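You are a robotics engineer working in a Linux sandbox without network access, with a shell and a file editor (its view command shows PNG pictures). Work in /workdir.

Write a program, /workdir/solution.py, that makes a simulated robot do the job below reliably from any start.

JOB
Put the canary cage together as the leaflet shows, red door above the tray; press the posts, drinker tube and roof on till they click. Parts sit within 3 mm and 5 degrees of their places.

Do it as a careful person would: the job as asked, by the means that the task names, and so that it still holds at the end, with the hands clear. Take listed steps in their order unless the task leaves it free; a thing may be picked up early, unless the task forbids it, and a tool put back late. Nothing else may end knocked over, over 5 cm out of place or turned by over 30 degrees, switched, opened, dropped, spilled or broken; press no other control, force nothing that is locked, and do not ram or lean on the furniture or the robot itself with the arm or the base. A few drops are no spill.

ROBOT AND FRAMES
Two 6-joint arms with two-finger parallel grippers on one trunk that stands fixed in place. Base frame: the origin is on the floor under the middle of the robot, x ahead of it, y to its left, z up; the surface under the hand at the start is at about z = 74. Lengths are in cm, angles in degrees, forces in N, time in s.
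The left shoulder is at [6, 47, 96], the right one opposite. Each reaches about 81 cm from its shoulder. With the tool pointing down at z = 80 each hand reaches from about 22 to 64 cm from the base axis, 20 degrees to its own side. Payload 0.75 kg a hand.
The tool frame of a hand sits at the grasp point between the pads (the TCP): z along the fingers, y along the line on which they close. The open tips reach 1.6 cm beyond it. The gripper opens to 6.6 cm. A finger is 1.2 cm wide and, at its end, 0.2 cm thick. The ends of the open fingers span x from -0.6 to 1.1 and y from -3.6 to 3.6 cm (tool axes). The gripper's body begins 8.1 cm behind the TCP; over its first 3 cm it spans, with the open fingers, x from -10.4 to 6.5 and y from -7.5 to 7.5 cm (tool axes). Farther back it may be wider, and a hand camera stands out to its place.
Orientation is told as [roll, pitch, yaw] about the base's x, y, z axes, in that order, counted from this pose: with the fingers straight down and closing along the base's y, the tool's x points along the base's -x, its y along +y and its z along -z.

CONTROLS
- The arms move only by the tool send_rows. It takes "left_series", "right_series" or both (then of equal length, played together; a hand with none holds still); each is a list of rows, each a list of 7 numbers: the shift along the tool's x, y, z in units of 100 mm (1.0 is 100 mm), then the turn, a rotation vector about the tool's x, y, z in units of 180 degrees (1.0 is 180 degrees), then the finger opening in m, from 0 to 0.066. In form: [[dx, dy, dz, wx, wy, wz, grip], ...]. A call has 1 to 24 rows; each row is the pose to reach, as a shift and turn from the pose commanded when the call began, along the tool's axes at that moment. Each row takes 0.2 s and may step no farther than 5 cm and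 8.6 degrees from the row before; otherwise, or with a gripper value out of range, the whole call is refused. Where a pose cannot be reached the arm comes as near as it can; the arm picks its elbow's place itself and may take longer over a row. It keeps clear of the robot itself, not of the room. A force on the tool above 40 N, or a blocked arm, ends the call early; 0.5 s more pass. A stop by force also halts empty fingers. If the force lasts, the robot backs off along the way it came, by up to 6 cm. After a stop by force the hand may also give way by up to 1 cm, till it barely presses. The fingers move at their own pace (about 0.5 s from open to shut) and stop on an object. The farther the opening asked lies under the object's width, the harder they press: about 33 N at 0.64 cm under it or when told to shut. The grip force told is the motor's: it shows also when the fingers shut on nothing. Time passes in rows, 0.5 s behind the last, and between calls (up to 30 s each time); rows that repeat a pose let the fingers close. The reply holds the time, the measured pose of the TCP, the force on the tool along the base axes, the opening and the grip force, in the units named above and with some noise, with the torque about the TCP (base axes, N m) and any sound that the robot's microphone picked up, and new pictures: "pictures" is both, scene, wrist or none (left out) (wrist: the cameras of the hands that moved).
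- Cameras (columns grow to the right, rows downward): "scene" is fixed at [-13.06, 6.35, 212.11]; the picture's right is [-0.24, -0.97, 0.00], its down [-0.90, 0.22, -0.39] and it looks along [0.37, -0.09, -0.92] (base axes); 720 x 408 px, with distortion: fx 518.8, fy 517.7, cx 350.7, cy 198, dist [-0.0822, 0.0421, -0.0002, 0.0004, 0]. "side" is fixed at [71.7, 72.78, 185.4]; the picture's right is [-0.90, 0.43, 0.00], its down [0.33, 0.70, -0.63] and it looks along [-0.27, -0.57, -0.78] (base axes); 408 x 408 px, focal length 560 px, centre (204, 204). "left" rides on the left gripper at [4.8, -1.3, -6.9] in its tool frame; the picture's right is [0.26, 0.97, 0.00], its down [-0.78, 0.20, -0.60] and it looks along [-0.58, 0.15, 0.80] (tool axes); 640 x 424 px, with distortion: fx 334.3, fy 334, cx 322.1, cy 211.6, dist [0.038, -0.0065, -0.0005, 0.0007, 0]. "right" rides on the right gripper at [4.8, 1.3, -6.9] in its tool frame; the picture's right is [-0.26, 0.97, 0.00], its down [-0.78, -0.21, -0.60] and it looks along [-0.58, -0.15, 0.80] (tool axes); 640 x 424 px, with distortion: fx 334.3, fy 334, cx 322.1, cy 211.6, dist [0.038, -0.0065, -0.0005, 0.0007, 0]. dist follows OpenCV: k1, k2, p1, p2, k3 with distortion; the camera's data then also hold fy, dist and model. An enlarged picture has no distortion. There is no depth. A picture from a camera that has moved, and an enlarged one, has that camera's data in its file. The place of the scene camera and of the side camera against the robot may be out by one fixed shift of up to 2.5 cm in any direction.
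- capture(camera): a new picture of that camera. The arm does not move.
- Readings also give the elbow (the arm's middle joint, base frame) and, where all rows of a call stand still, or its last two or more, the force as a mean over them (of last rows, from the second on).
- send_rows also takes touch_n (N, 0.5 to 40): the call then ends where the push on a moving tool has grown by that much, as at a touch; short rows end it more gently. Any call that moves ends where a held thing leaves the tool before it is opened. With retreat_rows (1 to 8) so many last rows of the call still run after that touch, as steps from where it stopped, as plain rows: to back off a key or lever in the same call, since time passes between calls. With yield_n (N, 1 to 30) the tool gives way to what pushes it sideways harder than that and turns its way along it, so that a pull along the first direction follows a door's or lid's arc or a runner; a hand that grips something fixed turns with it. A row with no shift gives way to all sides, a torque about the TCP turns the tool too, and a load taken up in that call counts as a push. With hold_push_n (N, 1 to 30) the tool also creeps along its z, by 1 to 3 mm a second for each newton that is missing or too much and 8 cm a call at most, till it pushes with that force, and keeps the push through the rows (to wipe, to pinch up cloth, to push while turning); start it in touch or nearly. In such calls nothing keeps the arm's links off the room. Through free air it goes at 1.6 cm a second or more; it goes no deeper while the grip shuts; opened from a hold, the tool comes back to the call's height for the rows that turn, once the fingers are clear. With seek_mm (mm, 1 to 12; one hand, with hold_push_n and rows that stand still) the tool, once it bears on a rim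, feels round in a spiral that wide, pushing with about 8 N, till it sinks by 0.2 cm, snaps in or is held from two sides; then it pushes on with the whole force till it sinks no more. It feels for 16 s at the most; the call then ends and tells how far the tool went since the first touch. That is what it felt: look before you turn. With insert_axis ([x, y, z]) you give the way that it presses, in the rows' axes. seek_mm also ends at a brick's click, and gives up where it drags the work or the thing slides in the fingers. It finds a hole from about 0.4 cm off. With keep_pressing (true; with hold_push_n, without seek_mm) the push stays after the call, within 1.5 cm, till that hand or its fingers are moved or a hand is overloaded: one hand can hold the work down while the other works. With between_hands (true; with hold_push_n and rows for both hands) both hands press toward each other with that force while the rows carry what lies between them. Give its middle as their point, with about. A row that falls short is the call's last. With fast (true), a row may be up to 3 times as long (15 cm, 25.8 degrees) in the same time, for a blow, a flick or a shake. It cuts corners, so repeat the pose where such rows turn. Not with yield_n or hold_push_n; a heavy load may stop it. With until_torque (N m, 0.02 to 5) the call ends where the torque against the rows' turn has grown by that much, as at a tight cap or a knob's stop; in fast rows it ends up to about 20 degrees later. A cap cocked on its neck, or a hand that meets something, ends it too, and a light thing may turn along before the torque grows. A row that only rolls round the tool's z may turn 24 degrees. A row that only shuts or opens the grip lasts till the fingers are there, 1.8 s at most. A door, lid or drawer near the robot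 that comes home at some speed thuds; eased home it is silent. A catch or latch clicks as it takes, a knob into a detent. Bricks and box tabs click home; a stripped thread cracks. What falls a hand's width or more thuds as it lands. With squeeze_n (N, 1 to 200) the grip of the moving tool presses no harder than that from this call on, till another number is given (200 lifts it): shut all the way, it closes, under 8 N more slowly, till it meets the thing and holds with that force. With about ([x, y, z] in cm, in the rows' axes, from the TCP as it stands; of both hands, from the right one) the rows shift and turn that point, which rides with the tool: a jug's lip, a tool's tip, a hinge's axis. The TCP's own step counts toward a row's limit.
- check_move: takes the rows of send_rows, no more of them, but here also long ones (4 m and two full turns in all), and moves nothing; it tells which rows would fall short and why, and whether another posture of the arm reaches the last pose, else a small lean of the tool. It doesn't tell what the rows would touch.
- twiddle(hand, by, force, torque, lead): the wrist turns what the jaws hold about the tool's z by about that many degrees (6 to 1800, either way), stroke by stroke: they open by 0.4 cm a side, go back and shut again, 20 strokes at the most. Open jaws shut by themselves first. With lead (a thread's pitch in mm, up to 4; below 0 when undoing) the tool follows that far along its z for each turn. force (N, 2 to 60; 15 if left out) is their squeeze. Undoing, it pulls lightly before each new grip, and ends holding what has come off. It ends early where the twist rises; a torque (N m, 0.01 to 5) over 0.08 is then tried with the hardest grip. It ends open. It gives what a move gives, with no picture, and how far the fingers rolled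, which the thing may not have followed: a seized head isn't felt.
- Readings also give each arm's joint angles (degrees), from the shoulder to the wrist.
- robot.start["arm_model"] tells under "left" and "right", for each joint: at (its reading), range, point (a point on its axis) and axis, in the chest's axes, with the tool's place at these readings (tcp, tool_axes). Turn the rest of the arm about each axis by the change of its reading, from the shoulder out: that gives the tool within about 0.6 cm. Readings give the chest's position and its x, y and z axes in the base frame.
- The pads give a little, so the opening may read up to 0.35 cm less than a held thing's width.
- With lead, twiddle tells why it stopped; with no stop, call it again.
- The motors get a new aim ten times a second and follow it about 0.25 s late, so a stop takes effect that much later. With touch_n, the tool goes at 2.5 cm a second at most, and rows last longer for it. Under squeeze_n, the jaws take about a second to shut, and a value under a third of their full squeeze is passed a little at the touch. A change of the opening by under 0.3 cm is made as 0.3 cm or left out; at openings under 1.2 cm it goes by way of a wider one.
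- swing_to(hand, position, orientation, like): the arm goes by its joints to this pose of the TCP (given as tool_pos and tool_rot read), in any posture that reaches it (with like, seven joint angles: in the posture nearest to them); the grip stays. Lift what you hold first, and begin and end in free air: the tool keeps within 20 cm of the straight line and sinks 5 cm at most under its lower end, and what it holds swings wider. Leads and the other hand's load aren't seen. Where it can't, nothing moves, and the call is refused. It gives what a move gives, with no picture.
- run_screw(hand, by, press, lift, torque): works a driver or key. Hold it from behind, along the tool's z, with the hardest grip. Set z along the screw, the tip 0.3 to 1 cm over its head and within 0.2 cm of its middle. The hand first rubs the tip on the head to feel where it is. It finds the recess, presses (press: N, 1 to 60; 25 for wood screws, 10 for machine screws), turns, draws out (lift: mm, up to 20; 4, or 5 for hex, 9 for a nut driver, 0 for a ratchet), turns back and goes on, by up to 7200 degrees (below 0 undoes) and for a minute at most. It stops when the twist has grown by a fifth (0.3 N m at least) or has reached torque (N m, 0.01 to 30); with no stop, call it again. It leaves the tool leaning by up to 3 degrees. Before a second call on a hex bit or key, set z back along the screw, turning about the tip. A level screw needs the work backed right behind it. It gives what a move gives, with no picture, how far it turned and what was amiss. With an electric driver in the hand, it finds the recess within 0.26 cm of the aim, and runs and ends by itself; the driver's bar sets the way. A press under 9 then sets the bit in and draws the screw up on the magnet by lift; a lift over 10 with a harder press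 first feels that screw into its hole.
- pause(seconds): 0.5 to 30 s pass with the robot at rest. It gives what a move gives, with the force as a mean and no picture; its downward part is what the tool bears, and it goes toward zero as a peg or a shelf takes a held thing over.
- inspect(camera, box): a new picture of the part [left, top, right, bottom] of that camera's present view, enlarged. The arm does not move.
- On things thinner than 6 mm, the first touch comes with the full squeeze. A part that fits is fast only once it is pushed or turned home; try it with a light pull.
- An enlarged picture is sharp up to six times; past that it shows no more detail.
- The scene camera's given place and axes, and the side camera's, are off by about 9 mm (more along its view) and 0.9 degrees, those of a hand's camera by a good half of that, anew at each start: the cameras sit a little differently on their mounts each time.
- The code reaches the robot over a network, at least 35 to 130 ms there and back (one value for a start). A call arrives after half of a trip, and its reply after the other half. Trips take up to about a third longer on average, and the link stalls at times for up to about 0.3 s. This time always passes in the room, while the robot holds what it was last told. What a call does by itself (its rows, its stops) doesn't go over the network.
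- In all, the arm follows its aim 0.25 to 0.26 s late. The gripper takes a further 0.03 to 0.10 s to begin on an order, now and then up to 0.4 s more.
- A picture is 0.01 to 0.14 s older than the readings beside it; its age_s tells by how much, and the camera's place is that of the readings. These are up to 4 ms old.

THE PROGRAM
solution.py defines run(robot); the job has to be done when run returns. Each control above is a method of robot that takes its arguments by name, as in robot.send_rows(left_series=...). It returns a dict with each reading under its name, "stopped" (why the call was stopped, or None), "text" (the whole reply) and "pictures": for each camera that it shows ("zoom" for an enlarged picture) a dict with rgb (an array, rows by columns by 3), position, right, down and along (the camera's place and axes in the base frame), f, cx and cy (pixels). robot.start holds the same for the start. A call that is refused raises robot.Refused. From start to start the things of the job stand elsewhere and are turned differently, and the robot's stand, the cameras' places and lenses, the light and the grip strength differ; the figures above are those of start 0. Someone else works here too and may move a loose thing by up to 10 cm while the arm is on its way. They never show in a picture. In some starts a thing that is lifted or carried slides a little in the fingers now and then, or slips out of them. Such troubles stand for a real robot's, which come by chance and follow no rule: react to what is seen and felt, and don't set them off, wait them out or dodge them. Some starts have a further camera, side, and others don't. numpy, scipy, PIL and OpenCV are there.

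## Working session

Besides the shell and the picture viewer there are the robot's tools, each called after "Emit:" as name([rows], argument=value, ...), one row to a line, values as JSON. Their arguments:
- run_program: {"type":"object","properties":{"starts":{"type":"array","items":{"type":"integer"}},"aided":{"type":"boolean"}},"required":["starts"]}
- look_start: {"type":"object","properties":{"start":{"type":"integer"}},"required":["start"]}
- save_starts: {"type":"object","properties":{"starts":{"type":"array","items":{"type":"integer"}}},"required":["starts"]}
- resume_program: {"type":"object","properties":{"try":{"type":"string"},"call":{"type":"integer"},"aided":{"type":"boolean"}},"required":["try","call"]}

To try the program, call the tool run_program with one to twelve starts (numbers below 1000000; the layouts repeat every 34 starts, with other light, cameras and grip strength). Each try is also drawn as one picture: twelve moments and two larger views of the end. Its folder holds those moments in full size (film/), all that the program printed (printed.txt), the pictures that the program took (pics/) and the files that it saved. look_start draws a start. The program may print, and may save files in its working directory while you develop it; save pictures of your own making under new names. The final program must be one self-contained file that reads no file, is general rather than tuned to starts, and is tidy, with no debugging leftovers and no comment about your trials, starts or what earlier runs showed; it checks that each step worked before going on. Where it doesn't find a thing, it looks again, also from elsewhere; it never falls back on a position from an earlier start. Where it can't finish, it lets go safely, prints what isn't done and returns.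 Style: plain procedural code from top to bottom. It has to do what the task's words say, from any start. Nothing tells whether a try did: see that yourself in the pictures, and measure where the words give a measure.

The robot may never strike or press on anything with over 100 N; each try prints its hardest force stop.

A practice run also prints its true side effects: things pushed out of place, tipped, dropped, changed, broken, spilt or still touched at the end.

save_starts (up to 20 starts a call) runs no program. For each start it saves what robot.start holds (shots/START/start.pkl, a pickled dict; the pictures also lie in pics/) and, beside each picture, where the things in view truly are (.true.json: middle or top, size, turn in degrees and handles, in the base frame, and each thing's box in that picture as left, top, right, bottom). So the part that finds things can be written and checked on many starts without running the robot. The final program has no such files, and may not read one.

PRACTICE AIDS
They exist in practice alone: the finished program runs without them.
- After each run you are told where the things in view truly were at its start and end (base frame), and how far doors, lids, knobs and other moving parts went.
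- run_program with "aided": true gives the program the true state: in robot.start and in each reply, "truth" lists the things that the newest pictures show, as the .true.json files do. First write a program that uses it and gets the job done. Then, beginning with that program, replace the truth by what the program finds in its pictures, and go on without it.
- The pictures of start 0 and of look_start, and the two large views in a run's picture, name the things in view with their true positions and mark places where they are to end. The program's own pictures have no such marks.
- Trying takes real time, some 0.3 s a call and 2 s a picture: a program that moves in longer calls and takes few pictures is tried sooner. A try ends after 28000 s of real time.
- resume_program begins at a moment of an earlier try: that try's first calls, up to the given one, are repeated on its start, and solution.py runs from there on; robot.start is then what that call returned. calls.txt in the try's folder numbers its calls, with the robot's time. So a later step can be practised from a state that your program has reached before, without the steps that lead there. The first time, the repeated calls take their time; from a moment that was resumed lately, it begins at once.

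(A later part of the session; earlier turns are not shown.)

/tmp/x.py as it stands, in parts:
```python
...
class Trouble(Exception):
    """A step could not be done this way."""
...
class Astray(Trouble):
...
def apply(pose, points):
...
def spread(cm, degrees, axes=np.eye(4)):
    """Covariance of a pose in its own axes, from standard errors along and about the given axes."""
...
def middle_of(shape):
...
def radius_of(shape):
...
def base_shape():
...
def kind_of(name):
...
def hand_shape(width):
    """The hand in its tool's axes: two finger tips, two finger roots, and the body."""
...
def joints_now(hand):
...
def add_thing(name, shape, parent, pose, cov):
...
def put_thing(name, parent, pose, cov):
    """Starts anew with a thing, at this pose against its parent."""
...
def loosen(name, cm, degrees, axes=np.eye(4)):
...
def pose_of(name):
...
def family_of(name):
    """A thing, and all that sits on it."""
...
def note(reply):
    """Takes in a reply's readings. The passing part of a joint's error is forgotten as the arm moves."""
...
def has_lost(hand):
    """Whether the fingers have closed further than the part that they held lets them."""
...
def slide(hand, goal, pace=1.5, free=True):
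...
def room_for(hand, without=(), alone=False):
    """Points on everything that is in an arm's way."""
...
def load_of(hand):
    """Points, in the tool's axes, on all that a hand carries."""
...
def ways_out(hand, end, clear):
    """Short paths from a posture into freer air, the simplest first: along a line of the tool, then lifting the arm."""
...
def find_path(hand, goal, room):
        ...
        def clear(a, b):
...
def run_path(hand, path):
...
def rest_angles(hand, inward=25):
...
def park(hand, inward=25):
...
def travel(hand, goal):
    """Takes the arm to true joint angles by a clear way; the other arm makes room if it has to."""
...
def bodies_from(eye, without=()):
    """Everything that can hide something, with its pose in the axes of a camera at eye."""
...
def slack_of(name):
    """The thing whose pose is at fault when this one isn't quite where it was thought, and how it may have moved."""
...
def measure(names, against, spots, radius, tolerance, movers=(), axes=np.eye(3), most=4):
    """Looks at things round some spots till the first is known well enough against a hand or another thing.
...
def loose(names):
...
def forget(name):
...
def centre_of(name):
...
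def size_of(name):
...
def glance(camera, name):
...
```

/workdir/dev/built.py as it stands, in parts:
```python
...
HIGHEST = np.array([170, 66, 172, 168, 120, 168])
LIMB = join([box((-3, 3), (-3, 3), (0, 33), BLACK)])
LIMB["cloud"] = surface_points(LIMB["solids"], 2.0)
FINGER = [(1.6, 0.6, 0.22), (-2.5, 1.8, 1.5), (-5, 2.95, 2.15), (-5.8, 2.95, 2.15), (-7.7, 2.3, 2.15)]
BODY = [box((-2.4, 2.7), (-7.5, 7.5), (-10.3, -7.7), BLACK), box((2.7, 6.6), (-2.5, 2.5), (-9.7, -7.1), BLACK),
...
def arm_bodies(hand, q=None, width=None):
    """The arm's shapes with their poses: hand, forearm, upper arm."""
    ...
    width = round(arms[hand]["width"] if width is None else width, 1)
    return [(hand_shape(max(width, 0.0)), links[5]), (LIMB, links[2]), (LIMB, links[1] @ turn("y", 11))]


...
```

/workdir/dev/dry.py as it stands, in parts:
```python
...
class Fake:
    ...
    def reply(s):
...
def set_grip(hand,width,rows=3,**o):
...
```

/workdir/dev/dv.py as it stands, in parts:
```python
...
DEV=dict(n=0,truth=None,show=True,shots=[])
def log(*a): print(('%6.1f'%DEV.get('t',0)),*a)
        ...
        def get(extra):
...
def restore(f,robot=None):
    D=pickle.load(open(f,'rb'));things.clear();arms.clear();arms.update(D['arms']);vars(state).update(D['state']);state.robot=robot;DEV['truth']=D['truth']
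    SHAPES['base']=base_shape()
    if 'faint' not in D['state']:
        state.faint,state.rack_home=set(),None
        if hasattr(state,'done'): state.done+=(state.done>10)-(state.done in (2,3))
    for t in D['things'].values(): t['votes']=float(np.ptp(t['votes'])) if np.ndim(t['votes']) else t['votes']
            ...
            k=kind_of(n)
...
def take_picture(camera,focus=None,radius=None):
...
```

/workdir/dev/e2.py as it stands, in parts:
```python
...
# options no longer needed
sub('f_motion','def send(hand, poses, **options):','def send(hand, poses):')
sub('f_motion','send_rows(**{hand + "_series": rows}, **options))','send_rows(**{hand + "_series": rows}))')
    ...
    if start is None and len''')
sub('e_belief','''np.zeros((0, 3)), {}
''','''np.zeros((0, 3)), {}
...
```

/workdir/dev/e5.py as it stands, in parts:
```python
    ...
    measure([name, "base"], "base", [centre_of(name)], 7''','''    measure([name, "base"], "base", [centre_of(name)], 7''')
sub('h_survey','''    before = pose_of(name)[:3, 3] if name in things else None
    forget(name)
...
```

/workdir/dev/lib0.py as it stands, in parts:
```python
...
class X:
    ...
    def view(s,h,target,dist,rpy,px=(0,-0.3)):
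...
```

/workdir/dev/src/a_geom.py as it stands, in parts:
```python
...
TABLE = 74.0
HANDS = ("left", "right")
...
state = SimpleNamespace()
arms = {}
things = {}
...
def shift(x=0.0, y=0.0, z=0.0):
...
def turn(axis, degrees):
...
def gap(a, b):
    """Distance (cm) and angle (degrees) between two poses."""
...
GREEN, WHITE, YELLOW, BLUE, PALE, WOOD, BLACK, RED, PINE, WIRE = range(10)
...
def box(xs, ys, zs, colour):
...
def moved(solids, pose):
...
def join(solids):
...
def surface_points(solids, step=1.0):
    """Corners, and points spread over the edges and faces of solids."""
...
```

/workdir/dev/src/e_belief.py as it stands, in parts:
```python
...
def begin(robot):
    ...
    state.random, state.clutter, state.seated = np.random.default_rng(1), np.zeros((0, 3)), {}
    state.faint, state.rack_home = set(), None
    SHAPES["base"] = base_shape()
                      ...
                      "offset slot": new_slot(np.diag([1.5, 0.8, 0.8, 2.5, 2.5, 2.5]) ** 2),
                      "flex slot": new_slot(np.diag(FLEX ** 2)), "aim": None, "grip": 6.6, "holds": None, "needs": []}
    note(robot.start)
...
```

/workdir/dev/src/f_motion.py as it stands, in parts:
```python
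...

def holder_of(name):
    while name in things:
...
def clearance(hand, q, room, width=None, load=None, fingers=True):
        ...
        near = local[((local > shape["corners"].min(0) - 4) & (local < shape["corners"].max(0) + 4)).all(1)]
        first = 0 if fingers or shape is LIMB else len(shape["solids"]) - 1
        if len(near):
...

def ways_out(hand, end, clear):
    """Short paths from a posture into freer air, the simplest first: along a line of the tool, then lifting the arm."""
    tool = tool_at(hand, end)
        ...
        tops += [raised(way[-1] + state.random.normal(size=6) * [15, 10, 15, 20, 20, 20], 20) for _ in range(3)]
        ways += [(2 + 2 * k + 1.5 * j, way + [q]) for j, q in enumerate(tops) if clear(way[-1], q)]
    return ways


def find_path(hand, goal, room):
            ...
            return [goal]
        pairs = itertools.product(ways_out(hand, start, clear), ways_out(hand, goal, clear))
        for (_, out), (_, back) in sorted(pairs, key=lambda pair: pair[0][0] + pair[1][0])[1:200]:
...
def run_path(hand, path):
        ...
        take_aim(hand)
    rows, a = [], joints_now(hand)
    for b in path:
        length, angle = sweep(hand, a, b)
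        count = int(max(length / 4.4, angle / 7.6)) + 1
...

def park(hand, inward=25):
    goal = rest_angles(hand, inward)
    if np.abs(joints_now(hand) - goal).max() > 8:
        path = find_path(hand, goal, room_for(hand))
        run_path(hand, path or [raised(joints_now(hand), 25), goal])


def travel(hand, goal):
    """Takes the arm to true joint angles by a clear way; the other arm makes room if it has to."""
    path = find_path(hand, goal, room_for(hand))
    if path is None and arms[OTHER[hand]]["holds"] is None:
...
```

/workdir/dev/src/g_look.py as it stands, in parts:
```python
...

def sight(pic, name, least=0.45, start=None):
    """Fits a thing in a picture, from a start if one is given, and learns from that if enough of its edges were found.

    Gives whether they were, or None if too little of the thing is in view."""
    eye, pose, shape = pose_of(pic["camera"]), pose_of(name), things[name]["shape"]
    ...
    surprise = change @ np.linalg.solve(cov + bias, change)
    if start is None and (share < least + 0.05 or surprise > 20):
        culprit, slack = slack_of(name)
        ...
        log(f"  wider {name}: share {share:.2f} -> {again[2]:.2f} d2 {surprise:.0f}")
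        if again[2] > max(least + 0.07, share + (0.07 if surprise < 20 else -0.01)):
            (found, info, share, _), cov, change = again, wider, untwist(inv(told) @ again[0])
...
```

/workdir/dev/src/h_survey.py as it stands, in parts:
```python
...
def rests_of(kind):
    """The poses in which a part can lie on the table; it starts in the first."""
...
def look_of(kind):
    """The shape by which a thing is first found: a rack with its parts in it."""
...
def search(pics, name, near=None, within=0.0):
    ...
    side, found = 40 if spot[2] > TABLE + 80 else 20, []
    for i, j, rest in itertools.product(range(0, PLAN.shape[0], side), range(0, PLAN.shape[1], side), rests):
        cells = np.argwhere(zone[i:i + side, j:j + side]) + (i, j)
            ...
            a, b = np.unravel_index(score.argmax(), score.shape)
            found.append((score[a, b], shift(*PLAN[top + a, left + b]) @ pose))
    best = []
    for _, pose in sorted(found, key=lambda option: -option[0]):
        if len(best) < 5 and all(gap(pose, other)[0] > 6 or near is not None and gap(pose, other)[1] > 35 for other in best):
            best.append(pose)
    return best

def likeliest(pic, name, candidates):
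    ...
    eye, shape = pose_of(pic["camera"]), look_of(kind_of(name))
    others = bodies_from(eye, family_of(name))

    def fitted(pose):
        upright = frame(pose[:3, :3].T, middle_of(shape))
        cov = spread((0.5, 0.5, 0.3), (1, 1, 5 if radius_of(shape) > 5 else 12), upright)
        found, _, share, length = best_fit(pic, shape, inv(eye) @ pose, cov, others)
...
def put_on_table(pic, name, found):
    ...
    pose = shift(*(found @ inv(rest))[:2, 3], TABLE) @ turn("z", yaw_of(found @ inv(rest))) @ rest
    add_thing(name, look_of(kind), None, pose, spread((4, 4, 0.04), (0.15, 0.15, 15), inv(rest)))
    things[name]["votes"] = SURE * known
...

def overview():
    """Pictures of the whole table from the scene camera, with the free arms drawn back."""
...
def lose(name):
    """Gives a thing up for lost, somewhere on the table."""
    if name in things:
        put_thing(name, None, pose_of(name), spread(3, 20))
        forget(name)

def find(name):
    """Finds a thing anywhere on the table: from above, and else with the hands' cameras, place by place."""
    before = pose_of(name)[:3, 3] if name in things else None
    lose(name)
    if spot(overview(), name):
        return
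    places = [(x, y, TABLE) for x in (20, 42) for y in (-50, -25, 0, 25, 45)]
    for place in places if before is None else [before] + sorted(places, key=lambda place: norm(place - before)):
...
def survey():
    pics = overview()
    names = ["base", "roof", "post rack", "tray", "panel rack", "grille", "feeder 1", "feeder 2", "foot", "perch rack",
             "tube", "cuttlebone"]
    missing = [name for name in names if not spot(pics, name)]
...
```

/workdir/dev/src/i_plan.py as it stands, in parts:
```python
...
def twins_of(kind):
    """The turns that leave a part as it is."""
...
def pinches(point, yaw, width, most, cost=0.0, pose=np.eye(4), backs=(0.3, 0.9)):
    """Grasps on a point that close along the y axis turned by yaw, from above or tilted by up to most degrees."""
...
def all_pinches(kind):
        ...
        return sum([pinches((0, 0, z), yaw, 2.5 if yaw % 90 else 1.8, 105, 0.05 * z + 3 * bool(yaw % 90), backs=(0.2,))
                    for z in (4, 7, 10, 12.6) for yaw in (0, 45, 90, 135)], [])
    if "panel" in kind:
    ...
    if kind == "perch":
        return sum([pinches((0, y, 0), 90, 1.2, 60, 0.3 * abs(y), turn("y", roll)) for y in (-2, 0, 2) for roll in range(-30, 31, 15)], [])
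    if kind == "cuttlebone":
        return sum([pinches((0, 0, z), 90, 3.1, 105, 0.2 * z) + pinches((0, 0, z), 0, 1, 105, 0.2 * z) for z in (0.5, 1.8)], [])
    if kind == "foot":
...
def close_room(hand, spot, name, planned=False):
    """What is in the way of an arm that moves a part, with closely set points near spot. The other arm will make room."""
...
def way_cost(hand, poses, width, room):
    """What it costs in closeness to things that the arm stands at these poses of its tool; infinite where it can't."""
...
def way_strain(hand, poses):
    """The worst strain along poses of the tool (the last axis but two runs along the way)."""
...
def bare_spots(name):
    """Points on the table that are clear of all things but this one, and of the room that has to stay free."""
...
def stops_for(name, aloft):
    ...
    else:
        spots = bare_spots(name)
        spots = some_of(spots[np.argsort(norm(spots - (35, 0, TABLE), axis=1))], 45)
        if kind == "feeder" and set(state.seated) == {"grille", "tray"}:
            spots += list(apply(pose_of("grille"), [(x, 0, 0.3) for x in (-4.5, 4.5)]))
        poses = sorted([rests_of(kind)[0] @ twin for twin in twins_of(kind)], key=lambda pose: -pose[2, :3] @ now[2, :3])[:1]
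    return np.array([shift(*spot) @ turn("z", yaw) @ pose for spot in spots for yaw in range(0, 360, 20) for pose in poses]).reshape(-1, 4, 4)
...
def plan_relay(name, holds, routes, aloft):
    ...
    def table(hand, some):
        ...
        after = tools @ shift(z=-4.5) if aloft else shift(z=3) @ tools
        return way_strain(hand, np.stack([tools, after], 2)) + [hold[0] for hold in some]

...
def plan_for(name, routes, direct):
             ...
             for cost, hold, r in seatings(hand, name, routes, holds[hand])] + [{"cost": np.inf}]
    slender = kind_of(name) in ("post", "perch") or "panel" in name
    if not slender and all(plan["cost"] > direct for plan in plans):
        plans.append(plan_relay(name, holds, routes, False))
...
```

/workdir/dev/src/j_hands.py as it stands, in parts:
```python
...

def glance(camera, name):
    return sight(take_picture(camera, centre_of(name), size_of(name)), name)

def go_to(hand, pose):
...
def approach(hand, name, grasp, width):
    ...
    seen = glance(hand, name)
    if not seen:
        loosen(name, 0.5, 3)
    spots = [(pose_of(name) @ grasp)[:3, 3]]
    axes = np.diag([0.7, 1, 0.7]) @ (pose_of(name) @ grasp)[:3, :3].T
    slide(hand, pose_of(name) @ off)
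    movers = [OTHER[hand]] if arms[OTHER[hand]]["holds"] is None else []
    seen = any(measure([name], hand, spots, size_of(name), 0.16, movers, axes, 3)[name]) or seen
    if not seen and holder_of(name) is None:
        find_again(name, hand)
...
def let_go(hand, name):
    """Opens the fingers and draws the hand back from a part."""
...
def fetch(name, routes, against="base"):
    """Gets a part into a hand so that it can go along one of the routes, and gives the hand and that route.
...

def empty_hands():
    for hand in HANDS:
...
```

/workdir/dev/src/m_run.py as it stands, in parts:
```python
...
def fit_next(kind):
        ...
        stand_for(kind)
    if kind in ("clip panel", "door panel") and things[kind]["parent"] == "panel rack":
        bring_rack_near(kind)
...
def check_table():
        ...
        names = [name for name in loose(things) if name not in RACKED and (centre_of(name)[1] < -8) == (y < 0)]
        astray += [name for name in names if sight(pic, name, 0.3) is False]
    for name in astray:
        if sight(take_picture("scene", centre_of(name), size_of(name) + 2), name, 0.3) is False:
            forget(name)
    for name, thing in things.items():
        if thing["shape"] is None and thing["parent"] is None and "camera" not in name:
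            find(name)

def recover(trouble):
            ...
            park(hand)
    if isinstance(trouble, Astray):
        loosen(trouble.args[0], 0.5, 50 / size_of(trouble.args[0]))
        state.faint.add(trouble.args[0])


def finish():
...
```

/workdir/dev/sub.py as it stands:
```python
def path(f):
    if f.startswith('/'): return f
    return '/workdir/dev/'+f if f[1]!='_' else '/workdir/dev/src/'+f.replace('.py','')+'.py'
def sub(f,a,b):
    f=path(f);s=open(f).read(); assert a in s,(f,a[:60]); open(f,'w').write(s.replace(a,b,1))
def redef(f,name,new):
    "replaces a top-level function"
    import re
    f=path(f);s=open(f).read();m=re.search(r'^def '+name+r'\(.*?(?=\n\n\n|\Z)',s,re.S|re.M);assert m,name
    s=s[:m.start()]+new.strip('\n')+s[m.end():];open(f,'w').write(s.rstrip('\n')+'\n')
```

```bash
cd /workdir/dev; cp -r src src_bak_0045; python - <<'E'
from sub import *
# arm model
sub('d_arm','''LIMB = join([box((-3, 3), (-3, 3), (0, 33), BLACK)])
LIMB["cloud"] = surface_points(LIMB["solids"], 2.0)
''','''FOREARM = join([box((-3, 3), (-3, 3), (0, 33), BLACK), box((-2.5, 2.5), (-5, 5), (-2, 8), BLACK)])
UPPER_ARM = join([box((-2.5, 2.5), (-2.5, 2.5), (0, 30), BLACK), box((-3.5, 9), (-5, 5), (23, 33.5), BLACK)])
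FOREARM["cloud"], UPPER_ARM["cloud"] = (surface_points(limb["solids"], 2.0) for limb in (FOREARM, UPPER_ARM))
''')
sub('d_arm','(LIMB, links[2]), (LIMB, links[1] @ turn("y", 11))]','(FOREARM, links[2]), (UPPER_ARM, links[1])]')
sub('f_motion','first = 0 if fingers or shape is LIMB else len(shape["solids"]) - 1','first = 0 if fingers or shape is not bodies[0][0] else len(shape["solids"]) - 1')
# trail
sub('f_motion','''def ways_out(hand, end, clear):
    """Short paths from a posture into freer air, the simplest first: along a line of the tool, then lifting the arm."""''','''def ways_out(hand, end, clear, trail=()):
    """Short paths from a posture into freer air: along a line of the tool, then lifting the arm, or back along a trail."""''')
sub('f_motion','''        ways += [(2 + 2 * k + 1.5 * j, way + [q]) for j, q in enumerate(tops) if clear(way[-1], q)]
    return ways''','''        ways += [(2 + 2 * k + 1.5 * j, way + [q]) for j, q in enumerate(tops) if clear(way[-1], q)]
    legs = list(itertools.takewhile(lambda leg: clear(*leg), zip([end, *trail], trail)))
    return ways + [(2 + k, [end, *trail[:k + 1]]) for k in range(len(legs))]''')
sub('f_motion','pairs = itertools.product(ways_out(hand, start, clear), ways_out(hand, goal, clear))','pairs = itertools.product(ways_out(hand, start, clear, arms[hand]["trail"]), ways_out(hand, goal, clear))')
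sub('f_motion','''    rows, a = [], joints_now(hand)
    for b in path:''','''    rows, a = [], joints_now(hand)
    arms[hand]["trail"] = [*path[::-1], a]
    for b in path:''')
redef('f_motion','park','''def park(hand, inward=25):
    """Takes an arm to its rest. Where it finds no clear way there, it first goes back the way it came."""
    goal = rest_angles(hand, inward)
    for _ in range(2):
        if np.abs(joints_now(hand) - goal).max() > 8:
            run_path(hand, find_path(hand, goal, room_for(hand)) or arms[hand]["trail"])''')
sub('e_belief','"holds": None, "needs": []}','"holds": None, "needs": [], "trail": []}')
sub('/workdir/dev/dv.py',"    SHAPES['base']=base_shape()\n","    SHAPES['base']=base_shape()\n    for a in arms.values(): a.setdefault('trail',[])\n    if 'fallen' not in D['state']: state.fallen=set()\n")
# handover postures
sub('i_plan','''        return way_strain(hand, np.stack([tools, after], 2)) + [hold[0] for hold in some]''','''        upward = np.maximum(tools[..., 2, 2] + 0.1, 0)
        return way_strain(hand, np.stack([tools, after], 2)) + 6 * upward + [hold[0] for hold in some]''')
# sight
sub('g_look','''def sight(pic, name, least=0.45, start=None):
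    """Fits a thing in a picture, from a start if one is given, and learns from that if enough of its edges were found.

    Gives whether they were, or None if too little of the thing is in view."""''','''def unsettle(name):
    culprit, slack = slack_of(name)
    state.cov[things[culprit]["slot"], things[culprit]["slot"]] += slack
    loosen(name, 0.15, 1.5)


def sight(pic, name, least=0.45, start=None, wary=False):
    """Fits a thing in a picture, from a start if one is given, and learns from that if enough of its edges were found.

    Gives whether they were, or None if too little of the thing is in view. After a poor or a surprising fit, or when
    wary, it tries whether the thing has moved."""''')
sub('g_look','if start is None and (share < least + 0.05 or surprise > 20):','if start is None and (share < 0.5 or surprise > 20 or wary):')
sub('g_look','if again[2] > max(least + 0.07, share + (0.07 if surprise < 20 else -0.01)):','if again[2] > max(min(least + 0.15, 0.52), share + (0.12 if surprise < 20 else -0.01)):')
sub('j_hands','''def glance(camera, name):
    return sight(take_picture(camera, centre_of(name), size_of(name)), name)''','''def glance(camera, name, least=0.45, wary=False):
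    return sight(take_picture(camera, centre_of(name), size_of(name)), name, least, wary=wary)''')
sub('j_hands','''    if not seen:
        loosen(name, 0.5, 3)
    spots''','''    if not seen:
        unsettle(name)
    spots''')
sub('j_hands','''    seen = any(measure([name], hand, spots, size_of(name), 0.16, movers, axes, 3)[name]) or seen
''','''    looks = measure([name], hand, spots, size_of(name), 0.16, movers, axes, 3)[name]
    seen = any(looks) or seen and glance(hand, name, 0.3) is not False
''')
sub('j_hands','''    slide(hand, pose_of(name) @ off)
    loosen(name, 0.6, 8)
    return False''','''    slide(hand, pose_of(name) @ off)
    unsettle(name)
    return False''')
# search
sub('h_survey','''    for i, j, rest in itertools.product(range(0, PLAN.shape[0], side), range(0, PLAN.shape[1], side), rests):''','''    for i, j, (k, rest) in itertools.product(range(0, PLAN.shape[0], side), range(0, PLAN.shape[1], side), enumerate(rests)):''')
sub('h_survey','''            found.append((score[a, b], shift(*PLAN[top + a, left + b]) @ pose))
    best = []
    for _, pose in sorted(found, key=lambda option: -option[0]):
        if len(best) < 5 and all(gap(pose, other)[0] > 6 or near is not None and gap(pose, other)[1] > 35 for other in best):
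            best.append(pose)
    return best''','''            found.append((score[a, b], k, shift(*PLAN[top + a, left + b]) @ pose))
    best, counts = [], [0] * len(rests)
    for _, k, pose in sorted(found, key=lambda option: -option[0]):
        if counts[k] < 5 and all(gap(pose, other)[0] > 6 or near is not None and gap(pose, other)[1] > 35 for other in best):
            best.append(pose)
            counts[k] += 1
    return best''')
redef('h_survey','overview','''def draw_back():
    for hand in HANDS:
        if arms[hand]["holds"] is None:
            park(hand, 105)


def overview():
    """Pictures of the whole table from the scene camera, with the free arms drawn back."""
    draw_back()
    return [take_picture("scene"), *(take_picture("scene", (42, y, TABLE), 32) for y in (-35, 20))]''')
sub('m_run','''    for name in astray:
        if sight(take_picture("scene", centre_of(name), size_of(name) + 2), name, 0.3) is False:
            forget(name)
''','''    for name in astray:
        if glance("scene", name, 0.35) is False:
            draw_back()
            if glance("scene", name, 0.35) is False:
                forget(name)
''')
sub('m_run','astray += [name for name in names if sight(pic, name, 0.3) is False]','astray += [name for name in names if sight(pic, name, 0.35) is False]')
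sub('m_run','''    if kind in ("clip panel", "door panel") and''','''    if things[names[0]]["parent"] == "perch rack":
        glance("scene", "perch rack", wary=True)
    if kind in ("clip panel", "door panel") and''')
sub('m_run','''    if isinstance(trouble, Astray):
        loosen(trouble.args[0], 0.5, 50 / size_of(trouble.args[0]))
        state.faint.add(trouble.args[0])''','''    if isinstance(trouble, Astray):
        unsettle(trouble.args[0])
        state.faint.add(trouble.args[0])
    if isinstance(trouble, OutOfReach) and trouble.args[0] in loose(things):
        forget(trouble.args[0])''')
E
python armov.py 031_start8:460.3:0 031_start8:592.0:0; sed -n 1,60p src/a_geom.py
```

```text
import itertools
from functools import lru_cache
from types import SimpleNamespace

import cv2
import numpy as np
from numpy.linalg import inv, norm
from scipy.spatial import ConvexHull, cKDTree
from scipy.spatial.transform import Rotation

cv2.setNumThreads(1)

TABLE = 74.0
HANDS = ("left", "right")
OTHER = {"left": "right", "right": "left"}

state = SimpleNamespace()
arms = {}
things = {}


class Trouble(Exception):
    """A step could not be done this way."""


class OutOfReach(Trouble):
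    """A part, which is named, can't be brought to its place as things stand."""

    def __str__(self):
        return f"the arms can't bring the {kind_of(self.args[0])} to its place"


class Astray(Trouble):
    """A thing, which is named, does not show where it should be."""

    def __str__(self):
        return f"the {self.args[0]} is not where it was"


# ---------------------------------------------------------------- poses (cm, degrees)

def frame(rot=None, pos=(0, 0, 0)):
    pose = np.eye(4)
    if rot is not None:
        pose[:3, :3] = rot
    pose[:3, 3] = pos
    return pose


def shift(x=0.0, y=0.0, z=0.0):
    return frame(None, (x, y, z))


def turn(axis, degrees):
    c, s = np.cos(np.radians(degrees)), np.sin(np.radians(degrees))
    i, j = {"x": (1, 2), "y": (2, 0), "z": (0, 1)}[axis]
    pose = np.eye(4)
    pose[i, i], pose[i, j], pose[j, i], pose[j, j] = c, -s, s, c
    return pose
```

View /workdir/dev/o.png

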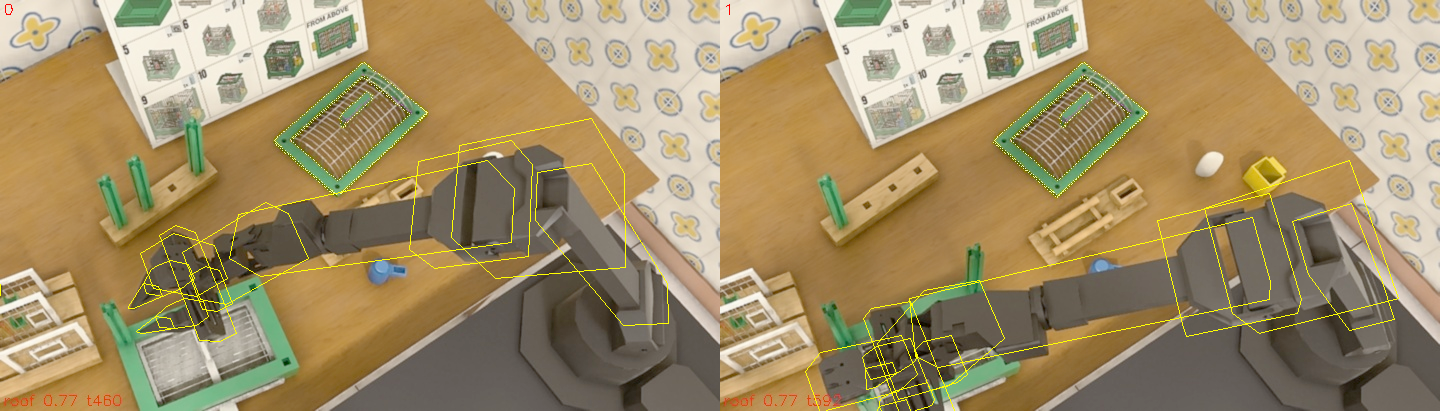

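```bash
cd /workdir/dev; python - <<'E'
from sub import *
sub('d_arm','box((-3.5, 9), (-5, 5), (23, 33.5), BLACK)','box((-2.8, 8.5), (-4.7, 4.7), (24.5, 33), BLACK)')
sub('d_arm','box((-2.5, 2.5), (-5, 5), (-2, 8), BLACK)','box((-2.2, 2.2), (-4.8, 4.8), (-2, 7), BLACK)')
redef('f_motion','park','''def path_to(hand, goal, remedy):
    """A clear way to true joint angles; where there is none, the remedy is tried first."""
    path = find_path(hand, goal, room_for(hand))
    if path is None:
        remedy()
        path = find_path(hand, goal, room_for(hand))
    if path is None:
        raise Trouble(f"no clear way for the {hand} arm")
    return path


def park(hand, inward=25):
    """Takes an arm to its rest; out of a tight spot, it goes back the way it came."""
    goal = rest_angles(hand, inward)
    if np.abs(joints_now(hand) - goal).max() > 8:
        run_path(hand, path_to(hand, goal, lambda: run_path(hand, arms[hand]["trail"])))''')
redef('f_motion','travel','''def travel(hand, goal):
    """Takes the arm to true joint angles by a clear way; the other arm makes room if it has to."""
    run_path(hand, path_to(hand, goal, lambda: arms[OTHER[hand]]["holds"] or park(OTHER[hand])))''')
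# grasps on lying parts
sub('i_plan','''                    for z in (4, 7, 10, 12.6) for yaw in (0, 45, 90, 135)], [])''','''                    for z in (4, 7, 10, 12.6) for yaw in (0, 45, 90, 135)], []) \\
            + sum([pinches((0, y, 0), 90, 1.8, 15, 4, turn("z", yaw) @ turn("x", 90), (1.1,)) for y in (4, 8) for yaw in range(0, 360, 90)], [])''')
sub('i_plan','''for y in (-2, 0, 2) for roll in range(-30, 31, 15)], [])''','''for y in (-2, 0, 2) for roll in range(-30, 31, 15)], []) \\
            + sum([pinches((0, y, 0), 90, 1.2, 0, 4 + 0.3 * abs(y), backs=(1.2,)) for y in (-2, 0, 2)], [])''')
sub('i_plan','''pinches((0, 0, z), 0, 1, 105, 0.2 * z) for z in (0.5, 1.8)], [])''','''pinches((0, 0, z), 0, 1, 105, 0.2 * z) for z in (0.5, 1.8)], []) \\
            + sum([pinches((0, 0, 0), 90, 3.1, 0, 4, shift(z=-1.2) @ turn("x", side), (1.27,)) for side in (-90, 90)], [])''')
sub('i_plan','''        poses = sorted([rests_of(kind)[0] @ twin for twin in twins_of(kind)], key=lambda pose: -pose[2, :3] @ now[2, :3])[:1]''',
'''        rests = rests_of(kind) if kind == "cuttlebone" else rests_of(kind)[:1]
        poses = [max([rest @ twin for rest in rests for twin in twins_of(kind)], key=lambda pose: pose[2, :3] @ now[2, :3])]''')
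sub('i_plan','''    slender = kind_of(name) in ("post", "perch") or "panel" in name
    if not slender and all''','''    slender = kind_of(name) in ("post", "perch") or "panel" in name or name == "cuttlebone" and routes is not None
    if not slender and all''')
redef('j_hands','empty_hands','''def lay_down(hand):
    """Lowers what a hand holds, just as it is, over a bare spot of the table and lets go of it there."""
    name, load = arms[hand]["holds"], load_of(hand)
    low = apply(DOWN, np.vstack([load, hand_shape(6.6)["corners"]]))[:, 2].min()
    for spot in sorted(bare_spots(name), key=lambda spot: norm(spot - (35, 0.6 * SHOULDER[hand][1], TABLE))):
        tool = shift(*spot + (0, 0, 0.1 - low)) @ DOWN
        if way_cost(hand, [tool, shift(z=4) @ tool], 6.6, close_room(hand, spot, name)) < 1:
            go_to(hand, shift(z=4) @ tool)
            slide(hand, tool, 0.5, free=False)
            lose(name)
            return let_go(hand, name)
    raise Trouble(f"there is no room to put the {kind_of(name)} down")


def empty_hands():
    for hand in HANDS:
        if arms[hand]["holds"] and not has_lost(hand):
            try:
                fetch(arms[hand]["holds"], None)
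            except OutOfReach:
                lay_down(hand)''')
# fallen parts
sub('h_survey','''    """Gives a thing up for lost, somewhere on the table."""
    if name in things:
''','''    """Gives a thing up for lost, somewhere on the table. What falls from a hand may come to lean on something."""
    if name in things:
        if things[name]["parent"] in HANDS:
            state.fallen.add(name)
''')
sub('h_survey','''def find(name):
    """Finds a thing anywhere on the table: from above, and else with the hands' cameras, place by place."""
    before = pose_of(name)[:3, 3] if name in things else None
    lose(name)
    if spot(overview(), name):
        return
''','''def back_in_rack(name):
    """Whether a part that has fallen has dropped back into its place in its rack."""
    for rack in (rack for rack in RACKED if name in RACKED[rack] and name in state.fallen):
        slack = {"panel rack": ((1.2, 0.05, 0.1), (3, 0.5, 0.3)), "post rack": (0.1, 2), "perch rack": ((0.1, 1.2, 0.1), 1)}[rack]
        add_thing(name, SHAPES[kind_of(name)], rack, RACKED[rack][name], spread(*slack))
        middle = apply(pose_of(name), middle_of(things[name]["shape"]))
        seen = measure([name], rack, [middle], radius_of(things[name]["shape"]) + 2, 0.03, free_hands(), most=3)[name]
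        if seen.count(True) > seen.count(False):
            return True
        lose(name)
    return False


def find(name):
    """Finds a thing anywhere on the table: from above, and else with the hands' cameras, place by place."""
    before = pose_of(name)[:3, 3] if name in things else None
    lose(name)
    pics = overview()
    if back_in_rack(name) or spot(overview() if name in state.fallen else pics, name):
        return
''')
sub('h_survey','''    pics = overview()
    if back_in_rack(name) or spot(overview() if name in state.fallen else pics, name):
''','''    draw_back()
    if back_in_rack(name) or spot(overview(), name):
''')
sub('h_survey','''    for hand in HANDS:
        if arms[hand]["holds"] is None:
            park(hand, 105)''','''    for hand in free_hands():
        park(hand, 105)''')
sub('f_motion','''def holder_of(name):''','''def free_hands():
    return [hand for hand in HANDS if arms[hand]["holds"] is None]


def holder_of(name):''')
sub('h_survey','''        cov = spread((0.5, 0.5, 0.3), (1, 1, 5 if radius_of(shape) > 5 else 12), upright)''','''        cov = spread((0.5, 0.5, 0.3), (lean, lean, 5 if radius_of(shape) > 5 else 12), upright)''')
sub('h_survey','''    others = bodies_from(eye, family_of(name))

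    def fitted''','''    others, lean = bodies_from(eye, family_of(name)), 4 if name in state.fallen else 1

    def fitted''')
sub('h_survey','''    add_thing(name, look_of(kind), None, pose, spread((4, 4, 0.04), (0.15, 0.15, 15), inv(rest)))''','''    high, lean = (0.7, 5) if name in state.fallen and kind in ("post", "perch") else (0.04, 0.15)
    add_thing(name, look_of(kind), None, pose, spread((4, 4, high), (lean, lean, 15), inv(rest)))''')
sub('e_belief','state.faint, state.rack_home = set(), None','state.faint, state.fallen, state.rack_home = set(), set(), None')
sub('m_run','''        forget(trouble.args[0])''','''        forget(trouble.args[0])
        state.fallen.discard(trouble.args[0])''')
E
grep -n "def lose" -A9 src/h_survey.py; grep -n "def find_again" -A12 src/j_hands.py; cat cp.py
```

```text
201:def lose(name):
202-    """Gives a thing up for lost, somewhere on the table. What falls from a hand may come to lean on something."""
203-    if name in things:
204-        if things[name]["parent"] in HANDS:
205-            state.fallen.add(name)
206-        put_thing(name, None, pose_of(name), spread(3, 20))
207-        forget(name)
208-
209-
210-def back_in_rack(name):
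24:def find_again(name, hand):
25-    """Seeks a thing that doesn't show: from where the hand stands, and else all over the table.
26-
27-    If it turns up in its old place, it only shows faintly from here, and less is asked of the next looks."""
28-    rack = things[name]["parent"]
29-    sought = rack if rack in RACKED and not glance(hand, rack) else name
30-    before = pose_of(name)
31-    forget(sought)
32-    if not spot([take_picture(hand)], sought, pose_of(sought)[:3, 3], 13):
33-        find(sought)
34-    if gap(before, pose_of(name))[0] < 1.5:
35-        state.faint.add(name)
36-
"cp.py run: checkpoints with their call numbers"
import sys,glob,os,re
for d in sorted(glob.glob(f'/workdir/runs/{sys.argv[1]}*')):
    C=[(int(m[1]),float(m[2])) for l in open(d+'/calls.txt') if (m:=re.match(r'(\d+) ([\d.]+) s',l))]
    out=[]
    for f in sorted(glob.glob(d+'/cp/*.pkl')):
        t,tag=os.path.basename(f)[:-4].split('_');c=min(C,key=lambda c:abs(c[1]-float(t)));out.append(f'{tag}:{c[0]}')
    print(os.path.basename(d),' '.join(out))
```

```bash
cd /workdir/dev; python - <<'E'
from sub import *
sub('h_survey','''    """Whether a part that has fallen has dropped back into its place in its rack."""
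    for rack in (rack for rack in RACKED if name in RACKED[rack] and name in state.fallen):''','''    """Whether a part that was lost stands in its place in its rack, as after a short fall."""
    for rack in (rack for rack in RACKED if name in RACKED[rack]):''')
E
cat >> dv.py <<'E'
_checkpoint=checkpoint
def checkpoint(tag):
    "a forced slip, for the kinds that drops.json names for this start"
    _checkpoint(tag)
    if 'drops' not in DEV: DEV['drops']=list(json.load(open('/workdir/dev/drops.json')).get(os.getcwd().split('start')[-1],[]))
    if tag.startswith('held ') and kind_of(tag[5:]) in DEV['drops']:
        name=tag[5:];DEV['drops'].remove(kind_of(name));hand=holder_of(name)
        if pose_of(hand)[2,3]>TABLE+22: return
        log('FORCED DROP',name);slide(hand,shift(0.4,0.3,1.5)@pose_of(hand));set_grip(hand,arms[hand]['span']+1,2);set_grip(hand,0,3)
E
echo '{"10":["post"],"11":["perch"],"14":["cuttlebone"],"16":["foot","tube"],"17":["feeder","roof"],"19":["grille","perch"]}' > drops.json; sed -n 60,100p dry.py; (timeout 500 python dry.py 22 > d22.txt 2>&1 &) ; timeout 500 python dry.py 30 | tail -5; sleep 20; tail -5 d22.txt
```

```text
        things[n]['pose']=max(best)[2]
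    top=(TB[0]>0).astype('u1');cells=np.vstack([np.argwhere(top),*(cells_of(apply(pose_of(n),things[n]['shape']['corners'])) for n in loose(things))])
    state.table=cv2.distanceTransform(cv2.fillConvexPoly(top,cv2.convexHull(cells[:,::-1].astype('i4')),1),cv2.DIST_L2,5)*CELL;state.clutter=np.zeros((0,3))
    state.robot=Fake();note(state.robot.reply());state.site=site_for_cage();state.keep_free=apply(state.site,FLOOR_PLAN);state.done=1
if __name__=='__main__':
    out=sys.stdout;os.makedirs('dry',exist_ok=True)
    for s in map(int,sys.argv[1].split(',')):
        sys.stdout=open(f'dry/{s}.txt','w',buffering=1);t0=time.process_time();load(s);fails=[]
        for k in range(1,int(sys.argv[2]) if len(sys.argv)>2 else len(STEPS)):
            log('STEP',k,STEPS[k],'cpu %.0f'%(time.process_time()-t0));dump(f'dry/{s}_{k}.pkl')
            try: do_step(STEPS[k])
            except Exception as e: dump(f'dry/{s}_f.pkl');traceback.print_exc(file=sys.stdout);fails.append(f'{k} {STEPS[k]}: {e}');break
        txt=open(f'dry/{s}.txt').read()
        print(s,'cpu %.0f t %.0f'%(time.process_time()-t0,state.robot.t),'grips',txt.count(' grip '),fails,file=out,flush=True)
30 cpu 199 t 722 grips 26 []
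22 cpu 220 t 729 grips 27 []
```

```bash
cd /workdir/dev; cat > lie.py <<'E'
from dry import *
rng=np.random.default_rng(int(sys.argv[1]))
for step,name in ((5,'post 1'),(14,'perch 1'),(16,'cuttlebone')):
  for k in range(2):
    restore(f'dry/{sys.argv[1]}_{step}.pkl');state.robot=Fake();note(state.robot.reply());t0=time.process_time()
    near=centre_of(name);B=bare_spots(name);B=B[np.argsort(norm(B-near,axis=1))[:12]];p=B[rng.integers(len(B))]
    put_thing(name,None,shift(*p)@turn('z',rng.uniform(0,360))@rests_of(kind_of(name))[-1],spread(.1,.3))
    seat=max([s for s in SEATS[kind_of(name)]],key=lambda s:(pose_of('base')@s)[0,3]+rng.normal()*9)
    out=sys.stdout;sys.stdout=open('/tmp/lie%s.txt'%sys.argv[1],'w')
    try: fit(name,seat);r='ok'
    except Trouble as e: r=str(e)
    sys.stdout.close();sys.stdout=out
    print(name,p,r,'cpu %.0f'%(time.process_time()-t0),[l.split('plan')[1].replace('np.float64','')[:110] for l in open('/tmp/lie%s.txt'%sys.argv[1]) if ' plan ' in l][:1])
E
(timeout 500 python lie.py 22 > d22.txt 2>&1 &) ; timeout 500 python lie.py 30; sleep 15; cat d22.txt
```

```text
post 1 [ 32. -52.  74.] ok cpu 2 [" post 1 {'cost': (5.95266459902002), 'hand': 'right', 'hold': 6.0, 'route': np.int64(3)}\n"]
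post 1 [ 34. -54.  74.] ok cpu 1 [" post 1 {'cost': (5.362388335550537), 'hand': 'right', 'hold': 5.4, 'route': np.int64(3)}\n"]
perch 1 [ 24. -44.  74.] the arms can't bring the perch to its place cpu 0 [" perch 1 {'cost': inf}\n"]
perch 1 [ 24. -48.  74.] ok cpu 2 [" perch 1 {'cost': (8.579249686158885), 'hand': 'right', 'hold': 8.6, 'route': np.int64(3)}\n"]
cuttlebone [ 24. -28.  74.] the arms can't bring the cuttlebone to its place cpu 0 [" cuttlebone {'cost': inf}\n"]
cuttlebone [ 24. -36.  74.] the arms can't bring the cuttlebone to its place cpu 0 [" cuttlebone {'cost': inf}\n"]
post 1 [ 50. -48.  74.] ok cpu 2 [" post 1 {'cost': (7.079480259510367), 'hand': 'right', 'hold': 6.0, 'route': np.int64(3)}\n"]
post 1 [ 44. -46.  74.] ok cpu 1 [" post 1 {'cost': (5.672376448417331), 'hand': 'right', 'hold': 5.3, 'route': np.int64(3)}\n"]
perch 1 [ 40. -44.  74.] ok cpu 3 [" perch 1 {'cost': (6.199999999999989), 'hand': 'right', 'hold': 6.2, 'route': np.int64(4)}\n"]
perch 1 [ 34. -40.  74.] ok cpu 2 [" perch 1 {'cost': (6.834486539679608), 'hand': 'right', 'hold': 6.8, 'route': np.int64(6)}\n"]
cuttlebone [ 24. -28.  74.] the arms can't bring the cuttlebone to its place cpu 0 [" cuttlebone {'cost': inf}\n"]
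cuttlebone [ 30. -36.  74.] ok cpu 7 [" cuttlebone {'cost': (11.095796962172662), 'hand': 'right', 'hold': 7.0, 'stop': array([ 28., -10., 102.]), 'n"]
```

```bash
cd /workdir/dev; python - <<'E'
from sub import *
sub('i_plan','''        spots = bare_spots(name)
        spots = some_of''','''        spots = bare_spots(name)
        spots = spots[spots[:, 0] > DECK_EDGE + 13] if kind == "cuttlebone" else spots
        spots = some_of''')
E
cat ../solution.py
```

```text
import sys
sys.path.insert(0, '/workdir/dev')
from dv import *
def run(robot):
    dev_run(robot, 99)
```

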